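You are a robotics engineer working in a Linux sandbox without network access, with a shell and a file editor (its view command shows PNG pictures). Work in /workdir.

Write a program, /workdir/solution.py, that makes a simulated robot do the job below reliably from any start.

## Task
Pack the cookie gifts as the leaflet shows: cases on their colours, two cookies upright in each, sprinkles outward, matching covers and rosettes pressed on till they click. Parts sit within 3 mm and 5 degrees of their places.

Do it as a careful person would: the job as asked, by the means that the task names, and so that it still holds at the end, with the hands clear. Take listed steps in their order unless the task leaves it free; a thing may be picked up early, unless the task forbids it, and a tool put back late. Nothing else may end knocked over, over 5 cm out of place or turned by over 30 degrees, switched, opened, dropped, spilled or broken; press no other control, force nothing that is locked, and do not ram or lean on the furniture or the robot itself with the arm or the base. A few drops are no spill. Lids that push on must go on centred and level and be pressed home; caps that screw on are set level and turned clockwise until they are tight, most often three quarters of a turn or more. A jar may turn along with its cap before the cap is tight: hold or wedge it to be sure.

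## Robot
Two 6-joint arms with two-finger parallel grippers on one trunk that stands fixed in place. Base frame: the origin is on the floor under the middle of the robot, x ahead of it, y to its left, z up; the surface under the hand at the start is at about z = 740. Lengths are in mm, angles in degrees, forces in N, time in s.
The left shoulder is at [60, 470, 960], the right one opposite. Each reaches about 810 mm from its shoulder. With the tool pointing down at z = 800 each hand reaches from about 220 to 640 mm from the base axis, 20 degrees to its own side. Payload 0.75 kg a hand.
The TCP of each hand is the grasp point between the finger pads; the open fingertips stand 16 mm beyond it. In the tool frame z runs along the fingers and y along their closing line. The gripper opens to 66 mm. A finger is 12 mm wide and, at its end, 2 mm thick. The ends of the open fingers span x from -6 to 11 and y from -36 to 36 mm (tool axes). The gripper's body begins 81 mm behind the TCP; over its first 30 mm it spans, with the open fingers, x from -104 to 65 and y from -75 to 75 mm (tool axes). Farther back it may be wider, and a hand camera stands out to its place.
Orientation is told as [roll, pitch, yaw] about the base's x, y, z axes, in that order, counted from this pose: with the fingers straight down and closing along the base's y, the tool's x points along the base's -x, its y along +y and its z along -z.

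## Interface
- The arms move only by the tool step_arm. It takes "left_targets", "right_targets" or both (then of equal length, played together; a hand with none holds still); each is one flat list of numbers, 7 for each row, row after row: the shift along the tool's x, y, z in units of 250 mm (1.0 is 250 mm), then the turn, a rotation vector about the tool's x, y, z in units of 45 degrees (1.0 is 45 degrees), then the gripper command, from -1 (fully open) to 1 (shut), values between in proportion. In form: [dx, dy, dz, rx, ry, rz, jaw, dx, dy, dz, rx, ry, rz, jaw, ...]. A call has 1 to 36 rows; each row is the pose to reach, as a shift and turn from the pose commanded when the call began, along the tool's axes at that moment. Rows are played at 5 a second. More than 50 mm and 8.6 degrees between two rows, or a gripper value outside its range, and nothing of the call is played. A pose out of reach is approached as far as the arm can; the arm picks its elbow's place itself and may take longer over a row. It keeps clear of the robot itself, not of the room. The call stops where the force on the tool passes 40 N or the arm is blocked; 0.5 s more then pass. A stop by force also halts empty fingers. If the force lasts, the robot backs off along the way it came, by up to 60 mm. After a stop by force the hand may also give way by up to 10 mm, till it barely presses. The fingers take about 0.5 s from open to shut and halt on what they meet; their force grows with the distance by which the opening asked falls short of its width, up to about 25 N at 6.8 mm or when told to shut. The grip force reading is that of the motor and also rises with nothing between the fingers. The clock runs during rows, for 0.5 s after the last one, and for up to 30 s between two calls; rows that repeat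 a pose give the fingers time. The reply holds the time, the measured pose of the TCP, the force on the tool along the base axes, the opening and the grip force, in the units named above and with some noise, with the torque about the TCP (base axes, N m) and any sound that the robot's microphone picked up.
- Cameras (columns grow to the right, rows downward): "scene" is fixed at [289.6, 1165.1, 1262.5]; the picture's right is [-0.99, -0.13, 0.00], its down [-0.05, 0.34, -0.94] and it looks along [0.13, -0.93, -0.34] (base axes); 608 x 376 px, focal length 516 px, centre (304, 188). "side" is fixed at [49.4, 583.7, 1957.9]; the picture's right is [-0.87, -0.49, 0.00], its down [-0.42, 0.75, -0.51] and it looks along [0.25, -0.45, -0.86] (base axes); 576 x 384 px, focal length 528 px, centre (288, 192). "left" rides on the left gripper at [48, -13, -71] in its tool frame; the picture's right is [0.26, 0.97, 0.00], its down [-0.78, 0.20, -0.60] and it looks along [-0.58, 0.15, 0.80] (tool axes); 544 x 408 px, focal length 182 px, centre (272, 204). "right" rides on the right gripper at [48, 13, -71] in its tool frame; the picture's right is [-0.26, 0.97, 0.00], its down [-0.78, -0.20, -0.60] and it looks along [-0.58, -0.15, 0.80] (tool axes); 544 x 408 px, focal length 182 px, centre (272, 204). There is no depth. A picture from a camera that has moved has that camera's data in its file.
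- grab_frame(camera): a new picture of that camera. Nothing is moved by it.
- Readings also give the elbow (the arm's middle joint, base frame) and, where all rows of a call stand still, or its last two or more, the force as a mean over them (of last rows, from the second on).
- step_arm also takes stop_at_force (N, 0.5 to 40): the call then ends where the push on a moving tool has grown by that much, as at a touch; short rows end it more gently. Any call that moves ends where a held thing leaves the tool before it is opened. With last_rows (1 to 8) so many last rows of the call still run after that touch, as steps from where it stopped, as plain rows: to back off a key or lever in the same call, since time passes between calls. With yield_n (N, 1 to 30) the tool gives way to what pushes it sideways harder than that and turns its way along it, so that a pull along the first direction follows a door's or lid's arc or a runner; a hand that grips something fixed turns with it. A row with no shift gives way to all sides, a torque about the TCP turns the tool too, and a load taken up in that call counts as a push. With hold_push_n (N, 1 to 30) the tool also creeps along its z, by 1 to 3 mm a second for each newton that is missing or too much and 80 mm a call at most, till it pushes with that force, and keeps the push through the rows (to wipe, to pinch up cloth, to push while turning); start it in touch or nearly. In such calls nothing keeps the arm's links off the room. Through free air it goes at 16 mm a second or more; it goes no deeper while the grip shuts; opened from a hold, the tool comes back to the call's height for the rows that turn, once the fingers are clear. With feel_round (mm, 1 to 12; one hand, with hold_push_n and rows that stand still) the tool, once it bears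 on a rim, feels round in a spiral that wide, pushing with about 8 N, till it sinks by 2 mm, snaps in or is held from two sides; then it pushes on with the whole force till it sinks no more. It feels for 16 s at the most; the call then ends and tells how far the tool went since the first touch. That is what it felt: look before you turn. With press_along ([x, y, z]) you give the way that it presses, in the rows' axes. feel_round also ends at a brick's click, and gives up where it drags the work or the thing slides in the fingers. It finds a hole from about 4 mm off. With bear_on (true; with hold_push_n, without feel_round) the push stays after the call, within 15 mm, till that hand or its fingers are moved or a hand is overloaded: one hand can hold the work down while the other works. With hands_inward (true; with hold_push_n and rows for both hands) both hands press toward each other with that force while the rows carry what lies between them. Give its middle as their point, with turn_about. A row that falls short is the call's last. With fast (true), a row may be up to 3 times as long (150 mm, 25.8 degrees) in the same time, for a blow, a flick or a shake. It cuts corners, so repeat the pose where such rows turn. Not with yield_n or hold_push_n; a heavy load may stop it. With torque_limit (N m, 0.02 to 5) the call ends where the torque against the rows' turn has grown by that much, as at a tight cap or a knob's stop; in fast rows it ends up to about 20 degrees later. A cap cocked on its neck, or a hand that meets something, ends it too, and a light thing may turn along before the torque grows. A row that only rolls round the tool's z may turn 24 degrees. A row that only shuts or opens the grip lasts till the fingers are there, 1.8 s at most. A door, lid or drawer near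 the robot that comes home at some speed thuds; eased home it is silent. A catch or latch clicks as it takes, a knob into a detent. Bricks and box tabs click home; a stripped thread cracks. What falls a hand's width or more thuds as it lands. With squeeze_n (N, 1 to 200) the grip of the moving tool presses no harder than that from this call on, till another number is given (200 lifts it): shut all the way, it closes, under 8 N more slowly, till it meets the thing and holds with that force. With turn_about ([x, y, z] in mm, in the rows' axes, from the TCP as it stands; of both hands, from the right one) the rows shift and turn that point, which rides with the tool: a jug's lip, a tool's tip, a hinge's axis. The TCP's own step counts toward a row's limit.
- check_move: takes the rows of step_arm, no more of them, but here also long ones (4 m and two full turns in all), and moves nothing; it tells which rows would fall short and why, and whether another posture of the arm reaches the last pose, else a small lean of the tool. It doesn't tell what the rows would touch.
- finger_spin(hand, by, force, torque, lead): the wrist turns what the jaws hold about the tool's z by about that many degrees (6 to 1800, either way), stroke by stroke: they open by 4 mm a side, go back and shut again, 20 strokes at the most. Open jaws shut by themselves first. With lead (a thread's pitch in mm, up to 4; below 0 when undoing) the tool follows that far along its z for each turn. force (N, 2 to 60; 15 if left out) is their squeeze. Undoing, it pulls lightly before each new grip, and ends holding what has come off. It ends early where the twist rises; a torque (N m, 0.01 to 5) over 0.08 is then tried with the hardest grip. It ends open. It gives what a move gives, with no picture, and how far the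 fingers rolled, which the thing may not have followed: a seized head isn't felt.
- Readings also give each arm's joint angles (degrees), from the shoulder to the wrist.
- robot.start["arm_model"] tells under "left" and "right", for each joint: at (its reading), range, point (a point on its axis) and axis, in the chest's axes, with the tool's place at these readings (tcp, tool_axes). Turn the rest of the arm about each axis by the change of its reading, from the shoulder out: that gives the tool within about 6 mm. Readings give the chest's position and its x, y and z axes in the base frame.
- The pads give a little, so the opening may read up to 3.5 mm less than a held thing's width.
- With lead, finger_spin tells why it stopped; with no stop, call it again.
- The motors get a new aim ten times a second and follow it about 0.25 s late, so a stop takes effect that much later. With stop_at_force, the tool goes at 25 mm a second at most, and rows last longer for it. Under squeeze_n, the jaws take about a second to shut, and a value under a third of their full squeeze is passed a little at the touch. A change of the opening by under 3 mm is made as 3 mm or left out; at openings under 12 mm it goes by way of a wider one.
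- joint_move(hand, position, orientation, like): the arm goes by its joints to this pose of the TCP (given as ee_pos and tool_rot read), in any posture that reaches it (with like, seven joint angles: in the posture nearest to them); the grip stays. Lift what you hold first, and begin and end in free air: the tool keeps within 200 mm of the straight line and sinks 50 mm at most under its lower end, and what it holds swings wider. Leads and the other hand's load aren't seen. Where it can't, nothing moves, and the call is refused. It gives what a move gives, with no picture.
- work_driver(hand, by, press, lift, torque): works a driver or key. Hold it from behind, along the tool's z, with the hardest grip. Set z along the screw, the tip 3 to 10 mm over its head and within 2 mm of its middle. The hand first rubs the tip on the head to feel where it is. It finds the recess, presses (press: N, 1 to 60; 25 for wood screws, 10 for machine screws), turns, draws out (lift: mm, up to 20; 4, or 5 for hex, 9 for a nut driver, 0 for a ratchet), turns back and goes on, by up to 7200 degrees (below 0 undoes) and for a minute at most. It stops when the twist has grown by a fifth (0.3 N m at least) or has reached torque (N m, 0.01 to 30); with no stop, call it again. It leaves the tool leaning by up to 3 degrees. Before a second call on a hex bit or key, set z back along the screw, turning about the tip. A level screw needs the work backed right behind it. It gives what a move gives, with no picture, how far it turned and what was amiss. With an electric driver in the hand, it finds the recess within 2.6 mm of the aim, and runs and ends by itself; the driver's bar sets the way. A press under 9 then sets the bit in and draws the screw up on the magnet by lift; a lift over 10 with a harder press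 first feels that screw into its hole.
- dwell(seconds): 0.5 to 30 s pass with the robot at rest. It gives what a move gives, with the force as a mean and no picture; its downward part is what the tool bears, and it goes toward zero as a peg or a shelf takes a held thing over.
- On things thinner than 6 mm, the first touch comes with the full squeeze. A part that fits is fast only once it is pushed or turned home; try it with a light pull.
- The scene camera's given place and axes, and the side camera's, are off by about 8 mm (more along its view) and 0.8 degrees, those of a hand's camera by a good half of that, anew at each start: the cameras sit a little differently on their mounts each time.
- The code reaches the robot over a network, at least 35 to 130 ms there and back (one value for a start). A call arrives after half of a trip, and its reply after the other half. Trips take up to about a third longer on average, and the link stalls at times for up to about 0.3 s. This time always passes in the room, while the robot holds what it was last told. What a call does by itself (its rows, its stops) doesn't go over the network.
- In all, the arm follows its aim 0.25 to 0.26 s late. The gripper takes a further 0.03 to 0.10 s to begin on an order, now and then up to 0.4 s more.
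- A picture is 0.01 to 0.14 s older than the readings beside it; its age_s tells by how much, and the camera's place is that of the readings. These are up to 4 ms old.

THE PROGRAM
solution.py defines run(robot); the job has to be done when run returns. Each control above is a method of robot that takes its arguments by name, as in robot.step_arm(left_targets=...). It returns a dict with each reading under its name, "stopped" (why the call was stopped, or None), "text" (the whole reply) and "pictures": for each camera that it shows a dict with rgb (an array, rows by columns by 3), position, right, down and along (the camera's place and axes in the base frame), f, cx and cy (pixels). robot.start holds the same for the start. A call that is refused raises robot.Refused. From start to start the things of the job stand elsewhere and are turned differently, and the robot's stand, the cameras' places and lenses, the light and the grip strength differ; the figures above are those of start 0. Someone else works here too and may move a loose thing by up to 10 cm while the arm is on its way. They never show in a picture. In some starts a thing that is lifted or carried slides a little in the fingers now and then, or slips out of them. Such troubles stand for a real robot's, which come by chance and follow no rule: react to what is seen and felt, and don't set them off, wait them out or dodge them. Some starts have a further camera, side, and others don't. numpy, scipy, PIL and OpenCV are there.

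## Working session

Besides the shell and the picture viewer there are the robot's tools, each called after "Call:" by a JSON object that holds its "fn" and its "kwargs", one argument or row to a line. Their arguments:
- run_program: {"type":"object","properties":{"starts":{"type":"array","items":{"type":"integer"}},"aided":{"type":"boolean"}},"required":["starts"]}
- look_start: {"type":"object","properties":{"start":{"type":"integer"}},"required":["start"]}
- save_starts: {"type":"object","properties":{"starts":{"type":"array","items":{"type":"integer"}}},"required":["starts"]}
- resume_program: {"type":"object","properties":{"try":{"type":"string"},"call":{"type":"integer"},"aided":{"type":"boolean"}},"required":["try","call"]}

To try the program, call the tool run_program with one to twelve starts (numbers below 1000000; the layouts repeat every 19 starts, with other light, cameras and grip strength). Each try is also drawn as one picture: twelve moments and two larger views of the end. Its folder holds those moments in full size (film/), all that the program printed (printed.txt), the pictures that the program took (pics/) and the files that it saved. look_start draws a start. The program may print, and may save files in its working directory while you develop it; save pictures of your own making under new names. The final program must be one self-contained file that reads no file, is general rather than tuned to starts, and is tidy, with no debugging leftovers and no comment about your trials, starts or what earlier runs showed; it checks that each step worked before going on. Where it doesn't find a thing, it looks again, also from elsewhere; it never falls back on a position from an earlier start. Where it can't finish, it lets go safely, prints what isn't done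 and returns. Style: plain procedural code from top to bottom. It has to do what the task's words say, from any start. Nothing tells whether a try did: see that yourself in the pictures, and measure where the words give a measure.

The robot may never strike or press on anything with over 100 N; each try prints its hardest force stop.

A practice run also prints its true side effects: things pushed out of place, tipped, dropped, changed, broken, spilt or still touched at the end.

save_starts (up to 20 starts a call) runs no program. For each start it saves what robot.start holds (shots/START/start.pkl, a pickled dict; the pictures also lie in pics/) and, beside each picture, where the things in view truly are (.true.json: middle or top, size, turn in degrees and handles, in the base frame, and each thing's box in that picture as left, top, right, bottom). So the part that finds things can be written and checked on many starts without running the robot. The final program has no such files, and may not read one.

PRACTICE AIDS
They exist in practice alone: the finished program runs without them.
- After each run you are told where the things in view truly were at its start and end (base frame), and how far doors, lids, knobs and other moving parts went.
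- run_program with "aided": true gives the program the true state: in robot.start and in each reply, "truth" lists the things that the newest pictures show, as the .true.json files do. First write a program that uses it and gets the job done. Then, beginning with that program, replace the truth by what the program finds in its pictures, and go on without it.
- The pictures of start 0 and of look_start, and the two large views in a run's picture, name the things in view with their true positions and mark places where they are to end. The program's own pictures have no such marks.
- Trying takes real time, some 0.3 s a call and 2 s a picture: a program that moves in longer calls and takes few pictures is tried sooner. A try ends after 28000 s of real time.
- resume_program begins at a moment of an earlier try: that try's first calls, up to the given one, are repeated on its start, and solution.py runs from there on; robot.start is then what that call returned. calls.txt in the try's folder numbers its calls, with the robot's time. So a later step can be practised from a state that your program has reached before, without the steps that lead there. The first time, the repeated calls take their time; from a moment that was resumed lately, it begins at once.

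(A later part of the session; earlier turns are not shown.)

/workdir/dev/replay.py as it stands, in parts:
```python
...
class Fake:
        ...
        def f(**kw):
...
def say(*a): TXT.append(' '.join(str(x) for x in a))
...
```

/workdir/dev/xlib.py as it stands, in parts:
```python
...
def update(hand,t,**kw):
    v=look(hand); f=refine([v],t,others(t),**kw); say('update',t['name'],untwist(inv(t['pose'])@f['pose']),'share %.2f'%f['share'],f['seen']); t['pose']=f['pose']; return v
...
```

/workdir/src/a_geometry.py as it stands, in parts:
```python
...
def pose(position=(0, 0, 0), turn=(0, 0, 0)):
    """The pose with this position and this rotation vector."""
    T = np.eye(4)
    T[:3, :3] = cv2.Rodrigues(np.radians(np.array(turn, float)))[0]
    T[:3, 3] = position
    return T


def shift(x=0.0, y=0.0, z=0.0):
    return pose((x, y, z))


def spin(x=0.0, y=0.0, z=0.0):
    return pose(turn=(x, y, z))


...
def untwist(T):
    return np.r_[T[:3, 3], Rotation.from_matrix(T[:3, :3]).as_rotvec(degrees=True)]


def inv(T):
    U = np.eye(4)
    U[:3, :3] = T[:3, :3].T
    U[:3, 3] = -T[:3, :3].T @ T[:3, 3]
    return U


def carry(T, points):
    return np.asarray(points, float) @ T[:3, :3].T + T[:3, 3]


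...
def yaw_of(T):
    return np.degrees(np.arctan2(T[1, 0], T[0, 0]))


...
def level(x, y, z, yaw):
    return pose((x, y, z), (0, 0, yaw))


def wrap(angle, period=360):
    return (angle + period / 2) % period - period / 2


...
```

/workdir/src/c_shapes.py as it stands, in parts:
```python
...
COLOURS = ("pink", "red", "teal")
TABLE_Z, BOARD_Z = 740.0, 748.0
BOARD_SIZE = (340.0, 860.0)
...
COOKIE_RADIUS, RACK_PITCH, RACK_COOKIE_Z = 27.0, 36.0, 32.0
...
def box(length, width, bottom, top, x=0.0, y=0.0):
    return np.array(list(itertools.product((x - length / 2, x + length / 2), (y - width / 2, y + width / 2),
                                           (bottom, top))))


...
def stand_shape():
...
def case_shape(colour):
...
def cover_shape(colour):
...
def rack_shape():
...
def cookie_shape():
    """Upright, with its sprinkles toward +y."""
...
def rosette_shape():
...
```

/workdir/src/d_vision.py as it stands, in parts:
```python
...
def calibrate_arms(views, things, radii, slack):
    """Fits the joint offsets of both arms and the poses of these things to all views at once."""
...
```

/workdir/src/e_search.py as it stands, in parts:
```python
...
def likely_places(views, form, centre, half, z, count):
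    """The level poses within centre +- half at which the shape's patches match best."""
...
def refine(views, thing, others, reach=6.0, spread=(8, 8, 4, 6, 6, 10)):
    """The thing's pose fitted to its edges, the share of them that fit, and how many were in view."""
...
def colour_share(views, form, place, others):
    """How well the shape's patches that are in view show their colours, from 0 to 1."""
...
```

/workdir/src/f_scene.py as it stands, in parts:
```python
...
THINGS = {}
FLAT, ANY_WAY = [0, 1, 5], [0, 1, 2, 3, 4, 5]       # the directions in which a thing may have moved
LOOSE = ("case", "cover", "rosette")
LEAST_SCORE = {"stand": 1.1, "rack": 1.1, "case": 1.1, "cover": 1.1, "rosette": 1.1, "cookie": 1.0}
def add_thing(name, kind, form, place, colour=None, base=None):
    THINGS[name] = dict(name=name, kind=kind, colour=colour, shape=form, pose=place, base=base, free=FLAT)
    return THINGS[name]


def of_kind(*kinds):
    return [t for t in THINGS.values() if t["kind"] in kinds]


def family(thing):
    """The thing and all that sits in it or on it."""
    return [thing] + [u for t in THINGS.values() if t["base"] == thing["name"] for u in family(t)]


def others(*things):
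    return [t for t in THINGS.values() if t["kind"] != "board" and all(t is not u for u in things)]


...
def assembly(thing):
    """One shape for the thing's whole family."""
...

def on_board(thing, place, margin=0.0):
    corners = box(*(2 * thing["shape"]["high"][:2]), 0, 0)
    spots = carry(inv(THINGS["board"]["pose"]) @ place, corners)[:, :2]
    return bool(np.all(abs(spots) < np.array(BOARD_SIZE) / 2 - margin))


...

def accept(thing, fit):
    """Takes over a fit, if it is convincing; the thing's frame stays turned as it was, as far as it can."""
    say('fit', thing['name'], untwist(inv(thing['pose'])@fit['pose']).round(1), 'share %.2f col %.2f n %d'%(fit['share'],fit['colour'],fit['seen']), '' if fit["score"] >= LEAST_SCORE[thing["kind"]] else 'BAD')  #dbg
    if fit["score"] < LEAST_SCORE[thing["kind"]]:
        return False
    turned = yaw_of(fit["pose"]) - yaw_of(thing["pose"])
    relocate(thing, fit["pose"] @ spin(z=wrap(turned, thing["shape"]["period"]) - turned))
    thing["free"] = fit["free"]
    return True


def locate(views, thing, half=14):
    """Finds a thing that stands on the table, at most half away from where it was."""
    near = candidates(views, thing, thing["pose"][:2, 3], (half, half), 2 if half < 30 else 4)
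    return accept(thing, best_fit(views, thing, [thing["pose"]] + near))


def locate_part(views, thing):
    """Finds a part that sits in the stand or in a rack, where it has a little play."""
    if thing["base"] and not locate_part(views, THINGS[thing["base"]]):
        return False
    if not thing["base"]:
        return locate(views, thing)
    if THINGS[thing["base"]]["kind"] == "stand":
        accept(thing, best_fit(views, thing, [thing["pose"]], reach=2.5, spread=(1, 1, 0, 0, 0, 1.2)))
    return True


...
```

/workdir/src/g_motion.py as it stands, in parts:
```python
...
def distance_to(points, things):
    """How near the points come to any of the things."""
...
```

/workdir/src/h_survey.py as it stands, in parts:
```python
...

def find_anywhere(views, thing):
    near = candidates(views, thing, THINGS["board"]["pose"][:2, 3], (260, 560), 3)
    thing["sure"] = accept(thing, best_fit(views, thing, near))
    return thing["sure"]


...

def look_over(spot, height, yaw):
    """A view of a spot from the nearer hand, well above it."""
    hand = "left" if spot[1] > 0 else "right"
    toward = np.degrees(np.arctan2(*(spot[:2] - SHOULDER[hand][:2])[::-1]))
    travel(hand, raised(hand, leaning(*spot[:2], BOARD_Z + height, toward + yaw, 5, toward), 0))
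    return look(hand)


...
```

```bash
cd /workdir && cat src/g_motion.py; cat mk.sh dev/rec.py dev/replay.py tmp/t5.py; cat dev/mkres.py; cat sy.sh
```

```text
# ---------------------------------------------------------------- moving clear of things

HIGH_Z = 880.0                                      # an empty hand at this height passes over everything


def box_points(low, high, spacing):
    """Points on the surface of a box."""
    axes = [np.linspace(a, b, int((b - a) / spacing) + 2) for a, b in zip(low, high)]
    points = np.stack(np.meshgrid(*axes), -1).reshape(-1, 3)
    return points[np.any((points == low) | (points == high), 1)]


def finger_points(width):
    depths = np.array([0, 4, 8, 13, 19, 26, 34, 44, 56, 70, 83])[:, None, None] / 83
    rings = FINGER_HULL[:4] * (1 - depths) + FINGER_HULL[4:] * depths
    points = np.concatenate([rings, (rings + rings[:, [1, 3, 0, 2]]) / 2]).reshape(-1, 3) + (0, width / 2, 0)
    return np.concatenate([points, points * (1, -1, 1)])


HAND_BODY = np.concatenate([box_points((-104, -75, -111), (65, 75, -81), 18),
                            box_points((30, -35, -100), (68, 35, -58), 18),
                            box_points((-104, -75, -200), (75, 75, -112), 40)])


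def bulk(thing):
    return box_points(thing["shape"]["low"], thing["shape"]["high"], 12)


def distance_to(points, things):
    """How near the points come to any of the things."""
    least = 1000.0
    for thing in things:
        local = carry(inv(thing["pose"]), points)
        local = local[norm(local - np.clip(local, thing["shape"]["low"], thing["shape"]["high"])) < 50]
        if len(local):
            solids = thing["shape"]["solids"]
            least = min(least, (solids[..., :3] @ local.T + solids[..., 3:]).max(1).min())
    return least


def room_for_body(T):
    """How far the gripper's body stays from the board, the things and the leaflet behind the board."""
    points = carry(T, HAND_BODY)
    x, y, z = carry(inv(THINGS["board"]["pose"]), points).T
    leaflet = np.maximum(BOARD_SIZE[0] / 2 + 60 + 0.45 * z - x, abs(y) - 260)
    return min(z.min(), leaflet.min(), distance_to(points, others()))


def room_for_hand(T, width, obstacles):
    return min(distance_to(carry(T, finger_points(width)), obstacles), room_for_body(T) - 8)


def leaning(x, y, z, yaw, lean=0.0, toward=0.0):
    """A tool pose whose fingers point down and by lean toward the given bearing."""
    return pose((x, y, z), carry(spin(z=toward), (0, -lean, 0))) @ spin(z=yaw) @ DOWN


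def raised(hand, T, z):
    """The pose at no less than this height, drawn toward the shoulder as far as the arm's reach demands."""
    T = shift(z=max(z - T[2, 3], 0)) @ T
    d = wrist_of(T) - SHOULDER[hand]
    excess = norm(d[:2]) - np.sqrt(REACH ** 2 - d[2] ** 2)
    return shift(*(-max(excess, 0) * unit(d[:2]))) @ T


def park(hand):
    travel(hand, leaning(260, SIDE[hand] * 490, 1000, 0))


def passes(hand, goals, load):
    """Whether hand and load clear everything between the first of these poses and the last."""
    points = np.concatenate([finger_points(ARM[hand]["width"]), carry(load["held"], bulk(load))])
    start, end = (inverse(hand, T) - ARM[hand]["offset"] for T in goals)
    for q in [start] + path_to(hand, start, end, 15):
        T = forward(hand, q + ARM[hand]["offset"])
        spots = carry(T, points)
        if spots[:, 2].min() < BOARD_Z + 12 or distance_to(spots, others(load)) < 12 or room_for_body(T) < 15:
            return False
    return True


def travel(hand, goal, load=None):
    """Moves to a pose over everything, once the other hand is away. A load is carried as low as may be."""
    other = HANDS[1 - HANDS.index(hand)]
    if SIDE[other] * tool_pose(other)[1, 3] < 400 and SIDE[hand] * goal[1, 3] < 400:
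        park(other)
    ends = tool_pose(hand), goal
    far, turned = apart(*ends)
    if far < 25 and turned < 15:
        return move(hand, goal, stride=12)
    z = HIGH_Z
    if load:
        z = next((z for z in np.arange(min(T[2, 3] for T in ends), 940, 10)
                  if passes(hand, [raised(hand, T, z) for T in ends], load)), 940)
    return move(hand, *[raised(hand, T, z) for T in ends if T[2, 3] < z - 2], goal, stride=28 if load else 38)


# ---------------------------------------------------------------- choosing how to take a thing

# The height of the fingertips over a thing's underside, the opening on the way there, and its width.
GRIP_Z = {"case": 11.0, "cookie": 39.0, "cover": 20.0, "rosette": 2.5, "stand": 13.0}
OPENING = {"case": 66.0, "cookie": 20.0, "cover": 66.0, "rosette": 52.0, "stand": 38.0}
WIDTH = {"case": 50.7, "cookie": 8.3, "cover": 50.0, "rosette": 34.0, "stand": 18.5}
STEP_BACK = 55.0                                    # from a grasp to where the hand looks at it


def grasp_at(z, turn, lean, roll=0.0, x=0.0, y=0.0):
    """The tool in a thing's frame: turned about the vertical, leaning about its closing line, rolled across it."""
    rise = 6.5 * abs(np.sin(np.radians(lean))) + 22 * abs(np.sin(np.radians(roll)))
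    return shift(x, y, z + rise) @ spin(z=turn) @ spin(x=roll) @ spin(y=lean) @ DOWN @ inv(TIPS)


def true_grasps(kind):
    """Grasps with the pads flat on the thing, and what each costs."""
    turns = range(0, 360, 45 if kind == "rosette" else 180)
    return [(abs(lean), grasp_at(GRIP_Z[kind], turn, lean)) for turn in turns for lean in range(-28, 29, 4)]


def rough_grasps(kind):
    """Grasps that reach farther; the thing turns to the pads as they close."""
    if kind == "rosette":
        return [(abs(lean), grasp_at(GRIP_Z[kind], turn, lean))
                for turn in range(0, 360, 15) for lean in range(-44, 45, 4)]
    low, rolls = (5, (0, -8, 8)) if kind == "case" else (16, (0, -8, 8, -14, 14))
    return [(abs(lean) + 1.2 * abs(skew) + 2 * abs(roll) + 0.5 * abs(x), grasp_at(low, turn + skew, lean, roll, x))
            for turn in (0, 180) for skew in (0, -9, 9, -18, 18) for roll in rolls for x in (0, -14, 14)
            for lean in range(-48, 49, 6) if abs(skew) + abs(roll) < 27]


def effort(hand, T):
    """What it costs to work at a pose and a step back from it: the straighter the arm, the less exact it is."""
    if not (reachable(hand, T) and reachable(hand, T @ shift(z=-STEP_BACK))):
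        return np.inf
    return 0.6 * max(norm(wrist_of(T) - SHOULDER[hand]) - 560, 0)


def plan_placing(thing, place, base_pose, seats):
    """The cheapest way (cost, hand, grasp, seat) to take a thing from a place straight to one of the seats."""
    ways = []
    for hand in HANDS:
        for cost, grasp in true_grasps(thing["kind"]):
            cost += effort(hand, place @ grasp)
            for seat in seats if cost < np.inf else ():
                roll = inverse(hand, place @ grasp)[5] - inverse(hand, base_pose @ seat @ grasp)[5]
                ways.append((cost + effort(hand, base_pose @ seat @ grasp) + 0.02 * abs(roll), hand, grasp, seat))
    obstacles = [t for t in others(thing) if t["name"] != thing["base"]]
    for cost, hand, grasp, seat in sorted((w for w in ways if w[0] < np.inf), key=lambda w: w[0])[:80]:
        if (room_for_hand(place @ grasp, OPENING[thing["kind"]], obstacles) > 3
                and room_for_body(base_pose @ seat @ grasp) > 6):
            return cost, hand, grasp, seat
    return None


def free_spots(thing, keep_clear):
    """Level poses on the board with room around them, the nearest first."""
    board, spots = THINGS["board"]["pose"], []
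    for x, y in itertools.product(np.arange(-125, 60, 15), np.arange(-375, 376, 25)):
        spot = carry(board, (x, y, 0))
        spots.append((norm(spot[:2] - thing["pose"][:2, 3]) + 0.5 * x, tuple(spot)))
    for _, spot in sorted(spots):
        for yaw in yaw_of(thing["pose"]) + np.array([0] if thing["kind"] == "rosette" else [0, 30, -30, 60, -60, 90]):
            place = level(*spot, yaw)
            if on_board(thing, place, 8) and distance_to(carry(place, bulk(thing)), others(thing) + keep_clear) > 26:
                yield place


def plan_fetching(thing, base_pose, seats, keep_clear):
    """A way (hand, grasp, spot) to take a thing to a free spot from which it can go straight to its seat."""
    ways = [(cost + effort(hand, thing["pose"] @ grasp), hand, grasp)
            for hand in HANDS for cost, grasp in rough_grasps(thing["kind"])]
    ways = sorted((w for w in ways if w[0] < np.inf), key=lambda w: w[0])
    ways = list(itertools.islice((w for w in ways if room_for_hand(
        thing["pose"] @ w[2], OPENING[thing["kind"]], others(thing)) > 2), 6))
    for limit in (25, np.inf):
        for spot in itertools.islice(free_spots(thing, keep_clear), 400):
            for _, hand, grasp in ways:
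                T = spot @ grasp
                if effort(hand, T) < limit and room_for_hand(T, OPENING[thing["kind"]], others(thing)) > 6:
                    onward = plan_placing(thing, spot, base_pose, seats)
                    if onward and onward[0] < limit + 15:
                        return hand, grasp, spot
                    break
    raise Trouble(f"no way to fetch the {thing['name']}")
#!/bin/bash
# usage: mk.sh extra files...
cd /workdir; cat src/*.py "$@" dev/rec.py > solution.py; python -m py_compile solution.py && wc -l solution.py


# ======== development wrapper
import pickle as _pk, copy as _cp, time as _tm, builtins as _bi, traceback as _tb
_LOG=[]; _SNAP={}; _TXT=[]
def say(*a): _TXT.append('[%d] '%len(_LOG)+' '.join(str(x) for x in a))
class _Rec:
    def __init__(s,r): s._r=r; s.start=r.start; s.Refused=r.Refused
    def __getattr__(s,n):
        def f(**kw):
            try: r=getattr(s._r,n)(**kw)
            except s.Refused as e:
                _LOG.append((n,kw,{'refused':str(e)})); raise
            d={k:v for k,v in r.items() if k!='pictures'}; d['pictures']={c:{k:v for k,v in p.items() if k!='rgb'} for c,p in r.get('pictures',{}).items()}
            _LOG.append((n,kw,d))
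            if 'truth' in r: ROBOT['truth']=r['truth']
            return r
        return f
def snap(tag):
    _SNAP[len(_LOG)]=(tag,_pk.dumps({k:globals()[k] for k in STATE_NAMES if k in globals()}))
STATE_NAMES=['ARM','THINGS','WORK']
_main=run
def run(robot):
    np.set_printoptions(precision=2,suppress=True,linewidth=200)
    ROBOT['truth']=robot.start.get('truth')
    try: _main(_Rec(robot))
    except Exception: print(_tb.format_exc()[-900:])
    finally:
        st={k:v for k,v in robot.start.items() if k!='pictures'}; st['pictures']={c:{k:v for k,v in p.items() if k!='rgb'} for c,p in robot.start.get('pictures',{}).items()}
        _pk.dump(dict(start=st,log=_LOG,snap=_SNAP),open('log.pkl','wb')); open('say.txt','w').write('\n'.join(_TXT)+'\n')
import pickle, numpy as np, cv2, glob, sys, os, json
np.set_printoptions(precision=2,suppress=True,linewidth=200)
class End(BaseException): pass
_IDX={}
def loadpic(run,n,c,meta):
    if run not in _IDX: _IDX[run]=[(f,json.load(open(f))) for f in sorted(glob.glob(run+'/pics/*.json'),key=lambda f:int(os.path.basename(f).split('_')[0])) if 'true' not in f]
    f=[f for f,j in _IDX[run] if f.endswith(c+'.json') and np.allclose(j['position'],meta['position'],atol=.06) and abs(j.get('age_s',0)-meta.get('age_s',0))<6e-4]
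    d=dict(meta); d['file']=f[0][:-5]+'.png'; d['rgb']=cv2.imread(d['file'])[...,::-1].copy(); return d
class Fake:
    class Refused(Exception): pass
    def __init__(s,run,hook=None):
        D=pickle.load(open(run+'/log.pkl','rb')); s.run=run; s.log=D['log']; s.n=0; s.hook=hook; s.snap=D['snap']; s.start=dict(D['start'])
        s.base=0
        if os.path.exists(run+'/calls.txt'): s.base=len(open(run+'/calls.txt').read().strip().split('\n'))-len(s.log)
        s.start['pictures']={c:loadpic(run,s.base,c,p) for c,p in s.start['pictures'].items() if c in('left','right') and not s.base}
    def __getattr__(s,name):
        def f(**kw):
            if s.n>=len(s.log): raise End('log ended')
            n,k,r=s.log[s.n]
            if n!=name: raise End(f'call {s.n+1}: {name} instead of {n}')
            s.n+=1; r=dict(r)
            if 'refused' in r: raise s.Refused(r['refused'])
            r['pictures']={c:loadpic(s.run,s.n+s.base,c,p) for c,p in r['pictures'].items()}
            if s.hook: s.hook(s.n,name,kw,r)
            return r
        return f
def source(*extra):
    return ''.join(open(f).read() for f in sorted(glob.glob('/workdir/src/*.py'))+list(extra))
from PIL import Image
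sys.path.insert(0,'/workdir/dev'); from mont import mont
def views_of(run):
    F=Fake(run); start_arms(F); V=[]
    while F.n<len(F.log):
        n,k,r=F.log[F.n]
        if n=='grab_frame': V.append(look(k['camera'])); V[-1]['n']=F.n
        else:
            F.n+=1
            if 'left_width' in r: take_readings(r)
    return F,V
def overlay(view,items,sc=2,mask=False,col=(0,0,255)):
    im=cv2.resize(np.clip(view['image'],0,255).astype(np.uint8),None,fx=sc,fy=sc,interpolation=cv2.INTER_CUBIC)
    if mask: m=cv2.resize(finger_mask(view),None,fx=sc,fy=sc)>.5; im[m,1]=im[m,1]//2+60
    for form,seen,solids in items:
        for u in outline(view,form,seen,solids)[1]: cv2.circle(im,tuple(int(v) for v in np.round((u+.5)*sc*4-2)),4,col,-1,cv2.LINE_AA,2)
    return im
def truth_of(st):
    o={}
    for f in glob.glob(f'/workdir/shots/{st%19}/pics/*.true.json'):
        for t in json.load(open(f))['things']: o[(t['name'],tuple(t['centre']))]=t
    return list(o.values())
TXT=[]
def say(*a): TXT.append(' '.join(str(x) for x in a))
def snap(tag): pass
def replay(run,upto=None,src=None):
    """Runs the run's own program on its log; every refine is recorded in FITS."""
    global FITS,F
    s=src or open(run+'/solution.py').read().split('# ======== development wrapper')[0]; exec(s,globals()); FITS=[]; F=Fake(run); rf=refine; lk=look; ROBOT['truth']=None
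    if upto: F.log=F.log[:upto]
    def refine2(views,thing,oth,*a,**k):
        f=rf(views,thing,oth,*a,**k); FITS.append(dict(n=views[-1].get('n'),views=views,thing=dict(thing),others=[dict(o) for o in oth],fit=f)); return f
    def look2(h): v=lk(h); v['n']=F.n; VIEWS[F.n]=v; return v
    globals().update(refine=refine2,look=look2,VIEWS={})
    try: globals()['run'](F)
    except End as e: print('replay:',e)
    globals().update(refine=rf,look=lk)
def showfit(n,sc=1.4,crop=(0,0,544,300)):
    v=VIEWS[n]; it=[(f['thing']['shape'],inv(view_camera(v))@f['fit']['pose'],blockers(v,f['others'])) for f in FITS if f['n']==n]
    im=overlay(v,it,sc); c=[int(x*sc) for x in crop]; return im[c[1]:c[3],c[0]:c[2]]
exec(open('/workdir/dev/replay.py').read()); import time
for st in map(int,sys.argv[1:]):
    exec(source()); TXT.clear(); F,V=views_of(f'runs/006_start{st}'); t0=time.time()
    V=V[:12] if len(V)==12 else [v for v in V if v['hand']=='left'][:6]+[v for v in V if v['hand']=='right'][:6]
    calibrate(V); t1=time.time(); find_all(V); print('==',st,len(V),'%.1f %.1f s'%(t1-t0,time.time()-t1))
    T=truth_of(st); fits={l.split(' [')[0][4:]:l.split('] ')[1] for l in TXT}; o=[]
    for t in THINGS.values():
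        if t['kind'] in('board','cookie','rack'): 
            if t['kind']=='rack': o.append(t['name']+' '+fits[t['name']])
            continue
        c=[u for u in T if t['kind'] in u['name'] and (t['colour'] or '') in u['name']]; u=min(c,key=lambda u:norm(np.array(u['centre'][:2])-t['pose'][:2,3]))
        e=norm(np.array(u['centre'][:2])-t['pose'][:2,3]); o.append('%s e%.0f y%.0f t%.0f/%.0f z%.0f %s %s'%(t['name'],e,wrap(u['yaw']-yaw_of(t['pose']),t['shape']['period']),tilt_of(t['pose']),u['tilt'],t['pose'][2,3],fits[t['name']],'WRONG' if e>12 else ''))
    print(' | '.join(o).replace('share ','').replace('col ','').replace(' 0.',' .'))
    pickle.dump((ARM,THINGS),open(f'tmp/scene{st}.pkl','wb'))
import sys,pickle,base64,zlib
D=pickle.load(open(f'/workdir/runs/{sys.argv[1]}/log.pkl','rb')); base=len(open(f'/workdir/runs/{sys.argv[1]}/calls.txt').read().strip().split('\n'))-len(D['log'])
print({k+base:v[0] for k,v in D['snap'].items()})
if len(sys.argv)>2:
    b=base64.b64encode(zlib.compress(D['snap'][int(sys.argv[2])-base][1])).decode()
    open('/workdir/dev/state.py','w').write(f'''
def resume(robot):
    import pickle,base64,zlib
    ROBOT['link']=robot
    for k,v in pickle.loads(zlib.decompress(base64.b64decode("{b}"))).items(): globals()[k].update(v)
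    if 'reshape' in globals():
        for t in THINGS.values(): reshape(t)
''')
#!/bin/bash
# sy.sh run [from] [to]
sed -n "${2:-1},${3:-9999}p" /workdir/runs/$1/say.txt | sed 's/  */ /g;s/\[ /[/g;s/ \]/]/g;s/ None//;s/ \[\]$//;s/\.0,/,/g;s/\.0\]/]/g' | cut -c1-${W:-170}
```

View /workdir/start0/pics/000_side.png

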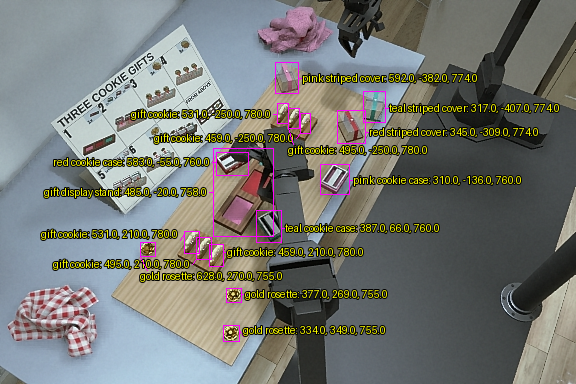

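```bash
cd /workdir && python tmp/t5.py 0 1 5 6 2>&1 | cut -c1-1500; cat tmp/lay.py | head -30; ls runs | tail -30 | tr '\n' ' '
```

```text
== 0 12 0.9 6.9 s
stand e7 y1 t0/0 z748 .87 .99 n 2722   | rack 1 .75 .84 n 1076  | rack 2 .73 .78 n 1140  | pink case e4 y1 t0/0 z748 .76 .84 n 1080   | red case e8 y1 t0/0 z748 .68 .67 n 1547   | teal case e6 y0 t0/0 z748 .66 .80 n 1378   | pink cover e10 y1 t0/0 z748 .77 .90 n 544   | rosette 1 e6 y2 t0/0 z748 .69 .88 n 324   | red cover e6 y1 t0/0 z748 .62 .95 n 499   | rosette 2 e9 y2 t4/0 z745 .75 .78 n 338   | teal cover e7 y1 t1/0 z748 .86 .98 n 374   | rosette 3 e7 y0 t0/0 z748 .69 .82 n 259  
== 1 12 0.8 7.0 s
stand e6 y1 t0/0 z748 .81 .98 n 2479   | rack 1 .68 .93 n 1216  | rack 2 .67 .87 n 886  | pink case e3 y1 t1/0 z748 .79 .85 n 1061   | red case e5 y0 t0/0 z748 .73 .67 n 917   | teal case e4 y1 t0/0 z748 .76 .82 n 1192   | pink cover e6 y0 t1/0 z749 .72 .97 n 566   | rosette 1 e6 y4 t0/0 z748 .59 .87 n 259   | red cover e5 y-0 t1/0 z749 .62 .92 n 580   | rosette 2 e7 y-9 t3/0 z746 .61 .86 n 340   | teal cover e4 y1 t1/0 z749 .81 .98 n 502   | rosette 3 e87 y-2 t0/0 z748 .71 .94 n 24  WRONG
== 5 12 0.9 7.9 s
stand e4 y-0 t0/0 z748 .83 .96 n 2810   | rack 1 .78 .94 n 1095  | rack 2 .70 .90 n 1040  | pink case e4 y-1 t0/0 z748 .60 .77 n 1592   | red case e4 y-0 t0/0 z748 .86 .77 n 1053   | teal case e3 y-0 t0/0 z748 .74 .78 n 1506   | pink cover e273 y78 t8/10 z745 .72 .72 n 549  WRONG | rosette 1 e6 y-0 t2/0 z745 .72 .85 n 368   | red cover e725 y-80 t0/10 z0 .43 .67 n 281 BAD WRONG | rosette 2 e4 y-6 t0/0 z748 .73 .84 n 368   | teal cover e3 y-1 t2/0 z746 .86 .99 n 493   | rosette 3 e99 y-9 t0/0 z748 .63 .95 n 19  WRONG
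== 6 12 0.9 7.8 s
stand e2 y0 t0/0 z748 .82 .98 n 2353   | rack 1 .68 .95 n 1162  | rack 2 .66 .95 n 1128  | pink case e1 y0 t0/0 z748 .84 .84 n 947   | red case e2 y1 t1/0 z748 .83 .71 n 883   | teal case e3 y0 t0/0 z748 .79 .77 n 1241   | pink cover e3 y1 t0/0 z748 .59 .98 n 463   | rosette 1 e4 y3 t0/0 z748 .59 .85 n 367   | red cover e5 y1 t2/0 z748 .61 .88 n 590   | rosette 2 e3 y-1 t0/0 z748 .64 .79 n 313   | teal cover e3 y-2 t5/10 z747 .42 .83 n 292   | rosette 3 e3 y2 t4/0 z747 .59 .76 n 353  
import json,glob,pickle
import numpy as np
for s in range(19):
    th={}
    for f in glob.glob(f'shots/{s}/pics/*.true.json'):
        for t in json.load(open(f))['things']:
            th[(t['name'],tuple(t['centre']))]=t
    st=pickle.load(open(f'shots/{s}/start.pkl','rb'))
    print('== start',s,len(st['pictures']),np.round(st['left_ee_pos']),np.round(st['right_ee_pos']), st['pictures']['scene']['position'], st['pictures']['scene']['f'])
    o=[];seen=0
    for k in sorted(th):
        t=th[k]
        if t['name']=='gift cookie':
            seen+=1
            if seen>2: continue
        o.append('%s(%d,%d,%d y%d%s)'%(t['name'].replace('cookie case','case').replace('striped ','').replace('gift ','').replace('gold ','').replace('display ',''),*t['centre'],t['yaw'],' T%d'%t['tilt'] if t['tilt'] not in(0,90) else ''))
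    print('   ',' '.join(o))
002_start0 003_start0 004_start0 004_start1 004_start7 005_start0 006_start0 006_start1 006_start2 006_start3 006_start4 006_start5 006_start6 006_start7 006_start8 006_start9 007_start6 008_start6 009_start6 010_start6 011_start0 011_start6 011_start8 012_start6 013_start0 
```

```bash
cd /workdir && cat dev/xlib.py | head -150; cat dev/x6.py | head -80
```

```text
def settle(hand,T,tol=0.6,tries=5):
    for k in range(tries):
        move(hand,T); e=(tool_pose(hand)@shift(3,0,25))[:3,3]-(T@shift(3,0,25))[:3,3]
        if norm(e[:2])<tol and abs(e[2])<1.5: break
    say('settle',k+1,e); return e
def grip(z,flip,lean,x=0,y=0): return shift(x,y,z+5.5*abs(np.sin(np.radians(lean))))@spin(z=flip)@spin(y=lean)@DOWN@shift(-3,0,-16)
def update(hand,t,**kw):
    v=look(hand); f=refine([v],t,others(t),**kw); say('update',t['name'],untwist(inv(t['pose'])@f['pose']),'share %.2f'%f['share'],f['seen']); t['pose']=f['pose']; return v
def choose(hands,pick,places,z,back=55):
    best=None
    for hand in hands:
      for flip in(0,180):
        for lean in range(-45,46,3):
            g=grip(z,flip,lean)
            for pl in places:
                if all(reachable(hand,P@g@shift(z=-b)) for P in(pick,pl) for b in(0,back)):
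                    c=abs(lean)+.01*abs(inverse(hand,pick@g)[5]-inverse(hand,pl@g)[5])
                    if best is None or c<best[0]: best=(c,hand,g,pl,flip,lean)
    say('choose',best[1],best[4:]); return best[1:4]
def st(tag,hand,r,goal=None):
    say(tag,'w',r[hand+'_width'],'gf',r[hand+'_grip_force'],'F',r[hand+'_ft_force'],r['stopped'],'' if goal is None else ('err',(tool_pose(hand)[:3,3]-goal[:3,3]).round(1).tolist()),[k+':'+str(r[k]) for k in r if 'sound' in k or 'heard' in k])
def tru(name,near=None):
    ts=[t for t in (ROBOT['truth'] or []) if all(w in t['name'] for w in name.split())]
    if near is not None: ts=sorted(ts,key=lambda t:norm(np.array(t['centre'][:2])-near[:2,3]))[:1]
    say('   truth',[(t['centre'],t['yaw'],t['tilt'],t['foot_top_z']) for t in ts])
def take(hand,t,g,opening,squeeze):
    ARM[hand]['jaw']=opening
    travel(hand,t['pose']@g@shift(z=-55)); update(hand,t)
    move(hand,t['pose']@g@shift(z=-28),stride=12); update(hand,t)
    move(hand,t['pose']@g,stride=10); settle(hand,t['pose']@g,1.0,3); look(hand)
    r=set_jaw(hand,0,squeeze_n=squeeze); st('shut',hand,r,t['pose']@g); t['held']=inv(tool_pose(hand))@t['pose']
    r=move(hand,shift(z=45)@tool_pose(hand),stride=10); st('lift',hand,r); inhand(hand,t)
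def inhand(hand,t,fit=None):
    t['pose']=tool_pose(hand)@t['held']; v=look(hand)
    f=refine([v],dict(t,free=ANY_WAY),[],4,(3,1.5,3,2,4,2)); say('inhand',untwist(inv(t['pose'])@f['pose']),'share %.2f'%f['share'],f['seen'],f['doubt'])
    if t['kind'] in('case','cover'): t['pose']=f['pose']; t['held']=inv(view_tool(v))@f['pose']
    return v
def over(hand,t,base,rel,h):
    travel(hand,shift(z=h+25)@base['pose']@rel@inv(t['held']))
    for hh in (h+8,h+2):
        v=inhand(hand,t); f=refine([v],base,others(base)); say('base',untwist(inv(base['pose'])@f['pose']),'share %.2f'%f['share'],f['seen'],f['doubt']); base['pose']=f['pose']
        G=base['pose']@rel@inv(t['held']); move(hand,shift(z=hh)@G,stride=8)
    settle(hand,shift(z=h+2)@G); look(hand); return G
def reshape(t): t['shape']=globals()[t['kind']+'_shape'](*([t['colour']] if t['colour'] else []))

def trim(hand, goal, point, tol=0.3, tries=5):
    arm = ARM[hand]; o=[]
    def miss(q):
        T = forward(hand, q + arm["offset"])
        return np.r_[(carry(goal, point) - carry(T, point))[:2], 0.5 * untwist(goal @ inv(T))[5]]
    aim = arm["q"] + joint_lag(hand, arm["q"])[0]
    aim[3:] = inverse(hand, arm["aim"])[3:]
    for _ in range(tries):
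        error, slopes = numeric_jacobian(miss, arm["q"]); o.append(error.round(1).tolist())
        if norm(error) < tol: break
        step = -np.linalg.solve(slopes[:, 3:], error)
        q0=arm['q']
        sag,fr=joint_lag(hand, arm["q"]); way=np.where(abs(step)>.03,np.sign(step),0)
        aim[3:] = arm['q'][3:]+step+sag[3:]+way*fr[3:]
        play(hand, [aim, aim]); o.append(('want',step.round(2).tolist(),'got',(arm['q']-q0).round(2).tolist()))
    say('trim',o)

def run(robot):
    resume(robot); h='left'
    R=min([t for t in THINGS.values() if t['kind']=='rosette'],key=lambda t:t['pose'][0,3]); R['free']=FLAT
    g=grip(2,0,0); P=level(*R['pose'][:3,3],0)
    set_jaw(h,50)
    for b in(55,25): travel(h,P@g@shift(z=-b)); update(h,R); P=level(*R['pose'][:3,3],0)
    move(h,P@g,stride=8); trim(h,P@g,(3,0,16)); look(h); tru('rosette',P)
    st('shut',h,set_jaw(h,0,squeeze_n=200)); look(h); tru('rosette',P)
    move(h,shift(z=40)@P@g,stride=8); look(h); tru('rosette',P)
    move(h,shift(z=1)@P@g,stride=8); set_jaw(h,50); look(h); tru('rosette',P)
    move(h,shift(z=30)@P@g,stride=8)
    for lean,yaw in((25,0),(40,60),(-20,120)):
        travel(h,P@grip(15,yaw,lean)@shift(z=-10)); look(h)
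    rng=np.random.default_rng(0)
    for k in range(6):
        G=leaning(345+rng.normal()*10,(92,0,-92)[k%3],850,90,(0,0,14)[k%3],-90); travel(h,shift(z=30)@G); move(h,G,stride=8); trim(h,G,(3,0,25))
        play(h,[inverse(h,ARM[h]['aim'])]*10); say(' creep',(carry(tool_pose(h),(3,0,25))-carry(G,(3,0,25))).round(1))
        G2=shift(z=-12)@G; move(h,G2,stride=3); say(' down',(carry(tool_pose(h),(3,0,25))-carry(G2,(3,0,25))).round(1))
    travel(h,leaning(420,215,850,180,-10,0)); look(h); travel(h,leaning(520,215,850,0,0,0)); look(h)
    travel(h,leaning(500,200,900,180,10,0)); look(h)
    h='right'; C=THINGS['red cover']; P=C['pose']; g=grip(20,0,0)
    for b in(55,25): travel(h,C['pose']@g@shift(z=-b)); update(h,C)
    move(h,C['pose']@g,stride=8); trim(h,C['pose']@g,(3,0,16)); look(h); tru('red cover')
    st('shut',h,set_jaw(h,0,squeeze_n=200)); move(h,shift(z=40)@C['pose']@g,stride=8); look(h); tru('red cover')
```

```bash
cd /workdir && python tmp/lay.py | grep -v '^==' | sed 's/cookie(/ck(/g;s/rosette/ros/g;s/cover/cov/g;s/  */ /g' | cut -c1-420 | cat -n | sed 's/^ *//' | awk '{$1=$1-1; print}' | sed -n '2p;3p;5p;6p;10p;11p;12p;19p'; ls tmp/*.png | tr '\n' ' '
```

```text
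1 ck(459,-150,780 y-90) ck(459,310,780 y-90) stand(544,103,758 y114) ros(348,350,755 y-16) ros(626,346,755 y20) ros(646,468,752 y-41 T18) pink case(307,-10,760 y78) pink cov(448,-349,774 y90) red case(356,209,760 y-170) red cov(603,-236,774 y-16) teal case(379,107,760 y125) teal cov(322,-337,774 y40)
2 ck(453,137,780 y-89) ck(460,-323,780 y-89) stand(482,-92,758 y-89) ros(299,292,755 y21) ros(495,233,755 y5) ros(507,296,755 y96) pink case(316,-189,760 y-121) pink cov(486,-549,771 y87 T8) red case(581,-12,760 y-91) red cov(656,-437,772 y-170 T9) teal case(330,-83,760 y104) teal cov(344,-413,774 y62)
4 ck(459,-150,780 y-90) ck(459,310,780 y-90) stand(533,63,758 y83) ros(297,346,755 y-1) ros(444,432,755 y-164) ros(630,444,755 y-159) pink case(335,-3,760 y89) pink cov(322,-342,774 y88) red case(384,261,760 y132) red cov(665,-307,771 y120 T7) teal case(388,127,760 y34) teal cov(386,-246,774 y113)
5 ck(459,-250,780 y-90) ck(459,210,780 y-90) stand(485,-20,758 y-90) ros(484,310,755 y-113) ros(631,325,755 y133) ros(645,262,752 y-161 T19) pink case(582,-57,760 y-13) pink cov(473,-476,770 y179 T10) red case(349,219,760 y129) red cov(667,-284,770 y-80 T10) teal case(387,-47,760 y38) teal cov(306,-362,774 y97)
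9 ck(409,-300,780 y-90) ck(409,160,780 y-90) stand(450,-97,758 y93) ros(277,297,755 y66) ros(406,251,755 y-176) ros(552,197,755 y97) pink case(335,-237,760 y-126) pink cov(414,-481,774 y92) red case(278,64,760 y-178) red cov(606,-324,771 y109 T9) teal case(295,-50,760 y113) teal cov(494,-475,774 y10)
10 ck(461,-238,780 y-90) ck(461,222,780 y-90) stand(426,62,758 y176) ros(348,282,755 y102) ros(365,340,755 y127) ros(483,299,755 y88) pink case(338,-142,760 y-80) pink cov(532,-379,774 y-11) red case(602,-35,760 y8) red cov(655,-318,772 y-168 T8) teal case(345,214,760 y-7) teal cov(357,-335,774 y-141)
11 ck(409,-100,780 y-90) ck(409,360,780 y-90) stand(407,99,758 y170) ros(373,503,755 y-70) ros(416,435,755 y2) ros(597,379,752 y161 T18) pink case(283,-143,760 y-127) pink cov(452,-279,774 y-9) red case(465,236,760 y-96) red cov(562,-260,774 y25) teal case(557,227,760 y131) teal cov(273,-267,774 y-76)
18 ck(453,-203,780 y-90) ck(453,257,780 y-90) stand(540,18,758 y-111) ros(302,394,755 y143) ros(348,322,755 y-167) ros(486,382,755 y18) pink case(324,-236,760 y-111) pink cov(580,-339,774 y-173) red case(607,226,760 y-15) red cov(496,-432,771 y-67 T7) teal case(306,37,760 y-77) teal cov(339,-390,774 y130)
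tmp/a.png tmp/b.png tmp/c.png 
```

```bash
cd /workdir && python - <<'EOF'
import re
p='src/f_scene.py'; s=open(p).read()
a=s.index('def on_board('); b=s.index('def accept(')
s=s[:a]+'''def footprint(thing, place):
    return carry(place, box(*(2 * thing["shape"]["high"][:2]), 0, 0))


def on_board(thing, place, margin=0.0):
    spots = carry(inv(THINGS["board"]["pose"]), footprint(thing, place))[:, :2]
    return bool(np.all(abs(spots) < np.array(BOARD_SIZE) / 2 - margin))


def resting(thing, place):
    """The ways (pose, free directions) in which a thing may lie there: flat, or tipped over the board's edge."""
    flat, board = level(*place[:2, 3], BOARD_Z, yaw_of(place)), THINGS["board"]["pose"]
    local = carry(inv(board), flat[:3, 3])[:2]
    axis = np.argmax(abs(local) - np.array(BOARD_SIZE) / 2)
    beyond, outward = abs(local[axis]) - BOARD_SIZE[axis] / 2, board[:3, axis] * np.sign(local[axis])
    if beyond < -8 or thing["kind"] not in LOOSE:
        return [(flat, FLAT)]
    extent = max((footprint(thing, flat) - flat[:3, 3]) @ outward) if thing["kind"] != "rosette" else 15.0
    hinge = shift(*(flat[:3, 3] - beyond * outward))
    angle = np.degrees(np.arctan2(BOARD_Z - TABLE_Z, max(extent + beyond, 15)))
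    ways = [(flat, FLAT)] * int(beyond < 8)
    ways += [(hinge @ pose(turn=np.cross((0, 0, angle), outward)) @ inv(hinge) @ flat, ANY_WAY)] * int(beyond < extent + 6)
    return ways + [(shift(z=TABLE_Z - BOARD_Z) @ flat, ANY_WAY)] * int(beyond > extent - 6)


def best_fit(views, thing, starts, **how):
    """The best of the fits that begin at these (pose, free directions), scored by edges and colours together."""
    form, rest, fits = assembly(thing), others(*family(thing)), [dict(score=0)]
    for start, free in starts:
        fit = refine(views, dict(shape=form, pose=start, free=free), rest, **how)
        fit.update(free=free, colour=colour_share(views, form, fit["pose"], rest))
        fit["score"] = (fit["share"] + fit["colour"]) * min(1, fit["seen"] / (20 * len(views))) ** 0.5
        fits.append(fit)
    return max(fits, key=lambda f: f["score"])


def candidates(views, thing, centre, half, count):
    """Where near the centre the thing may lie; not where something else is known to be."""
    known = [t for t in others(*family(thing)) if t["sure"] and "held" not in t]
    places = [place for _, place in likely_places(views, assembly(thing), centre, half, BOARD_Z, count + 8)
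              if distance_to(carry(place, [(0, 0, 8)]), known) > 10][:count]
    turns = (0, 15, 30) if thing["kind"] == "rosette" else (0,)
    return [way for place in places for turn in turns for way in resting(thing, place @ spin(z=turn))]


'''+s[b:]
s=s.replace('''base=base, free=FLAT)''','''base=base, free=FLAT, sure=True)''')
s=s.replace('''say('fit', thing['name'], untwist(inv(thing['pose'])@fit['pose']).round(1), 'share %.2f col %.2f n %d'%(fit['share'],fit['colour'],fit['seen']), '' if fit["score"] >= LEAST_SCORE[thing["kind"]] else 'BAD')  #dbg''',
'''say('fit', thing['name'], *((untwist(inv(thing['pose'])@fit['pose']@spin(z=wrap(yaw_of(fit["pose"]) - yaw_of(thing["pose"]),thing['shape']['period'])-yaw_of(fit["pose"]) + yaw_of(thing["pose"]))).round(1), 'share %.2f col %.2f n %d'%(fit['share'],fit['colour'],fit['seen'])) if 'pose' in fit else ()), '' if fit["score"] >= LEAST_SCORE[thing["kind"]] else 'BAD')  #dbg''')
s=s.replace('''best_fit(views, thing, [thing["pose"]] + near))''','''best_fit(views, thing, [(thing["pose"], thing["free"])] + near))''')
s=s.replace('''best_fit(views, thing, [thing["pose"]], reach=2.5''','''best_fit(views, thing, [(thing["pose"], FLAT)], reach=2.5''')
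open(p,'w').write(s)

p='src/h_survey.py'; s=open(p).read()
a=s.index('def find_anywhere('); b=s.index('def look_over(')
s=s[:a]+'''def fit_anywhere(views, thing):
    return best_fit(views, thing, candidates(views, thing, THINGS["board"]["pose"][:2, 3], (260, 560), 3))


def find_anywhere(views, *things):
    """Finds things on the whole table. Of two that look alike, the one that fits better is placed first."""
    for thing in things:
        thing["sure"] = False
    for thing in sorted(things, key=lambda t: -fit_anywhere(views, t)["score"]) if len(things) > 1 else things:
        thing["sure"] = accept(thing, fit_anywhere(views, thing))
    return all(thing["sure"] for thing in things)


def find_all(views):
    def new(name, kind, form, colour=None):
        return add_thing(name, kind, form, np.eye(4), colour)

    find_anywhere(views, new("stand", "stand", stand_shape()))
    for k in (1, 2):
        find_anywhere(views, new(f"rack {k}", "rack", rack_shape()))
    find_anywhere(views, *(new(colour + " case", "case", case_shape(colour), colour) for colour in COLOURS))
    calibrate_arms(views, [t for t in THINGS.values() if t["sure"]], (8, 5, 3, 2.5, 2.5), (10, 10, 3, 3, 3, 5))
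    for k, rack in enumerate(of_kind("rack")):
        facing = rack["pose"] @ spin(z=180 * (rack["pose"][0, 1] > 0))
        for slot in (-1, 0, 1):
            add_thing(f"cookie {3 * k + slot + 2}", "cookie", cookie_shape(), facing @ shift(0, slot * RACK_PITCH, 5),
                      base=rack["name"])
    find_anywhere(views, *(new(colour + " cover", "cover", cover_shape(colour), colour) for colour in COLOURS))
    for k in (1, 2, 3):
        find_anywhere(views, new(f"rosette {k}", "rosette", rosette_shape()))


'''+s[b:]
open(p,'w').write(s)
EOF
sed -i "s/print(' | '.join(o)/o=[x for x in o if 'WRONG' in x or 'BAD' in x or ' t0\/0' not in x and 'rack' not in x and ' t1\/0' not in x]; print(' | '.join(o)/" tmp/t5.py; (python tmp/t5.py 0 1 2 3 4 > tmp/o1.txt 2>&1 & python tmp/t5.py 5 6 7 8 9 > tmp/o2.txt 2>&1; wait); cat tmp/o1.txt tmp/o2.txt | cut -c1-900
```

```text
== 0 12 1.1 12.1 s

== 1 12 0.9 8.8 s
rosette 3 e8 y-11 t21/18 z744 .51 .64 n 253  
== 2 12 0.9 11.4 s
pink cover e4 y0 t7/8 z746 .65 .94 n 557   | red cover e6 y-1 t8/9 z746 .74 .74 n 497  
== 3 12 1.1 9.7 s
pink cover e9 y-0 t7/7 z743 .66 .93 n 480   | red cover e4 y-1 t8/10 z746 .82 .72 n 544   | rosette 3 e6 y-1 t2/0 z738 .62 .84 n 453  
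== 4 12 1.0 13.5 s
red cover e8 y-1 t8/7 z743 .85 .90 n 554  
== 5 12 1.1 13.3 s
pink cover e6 y-0 t9/10 z745 .59 .82 n 566   | red cover e3 y-1 t9/10 z746 .89 .81 n 549   | rosette 3 e7 y15 t19/19 z744 .66 .77 n 444  
== 6 12 0.8 10.0 s
teal cover e4 y1 t9/10 z745 .51 .78 n 255  
== 7 12 0.9 9.5 s

== 8 12 0.9 9.7 s

== 9 12 1.0 11.9 s
red cover e1 y-0 t8/9 z745 .80 .90 n 594  
```

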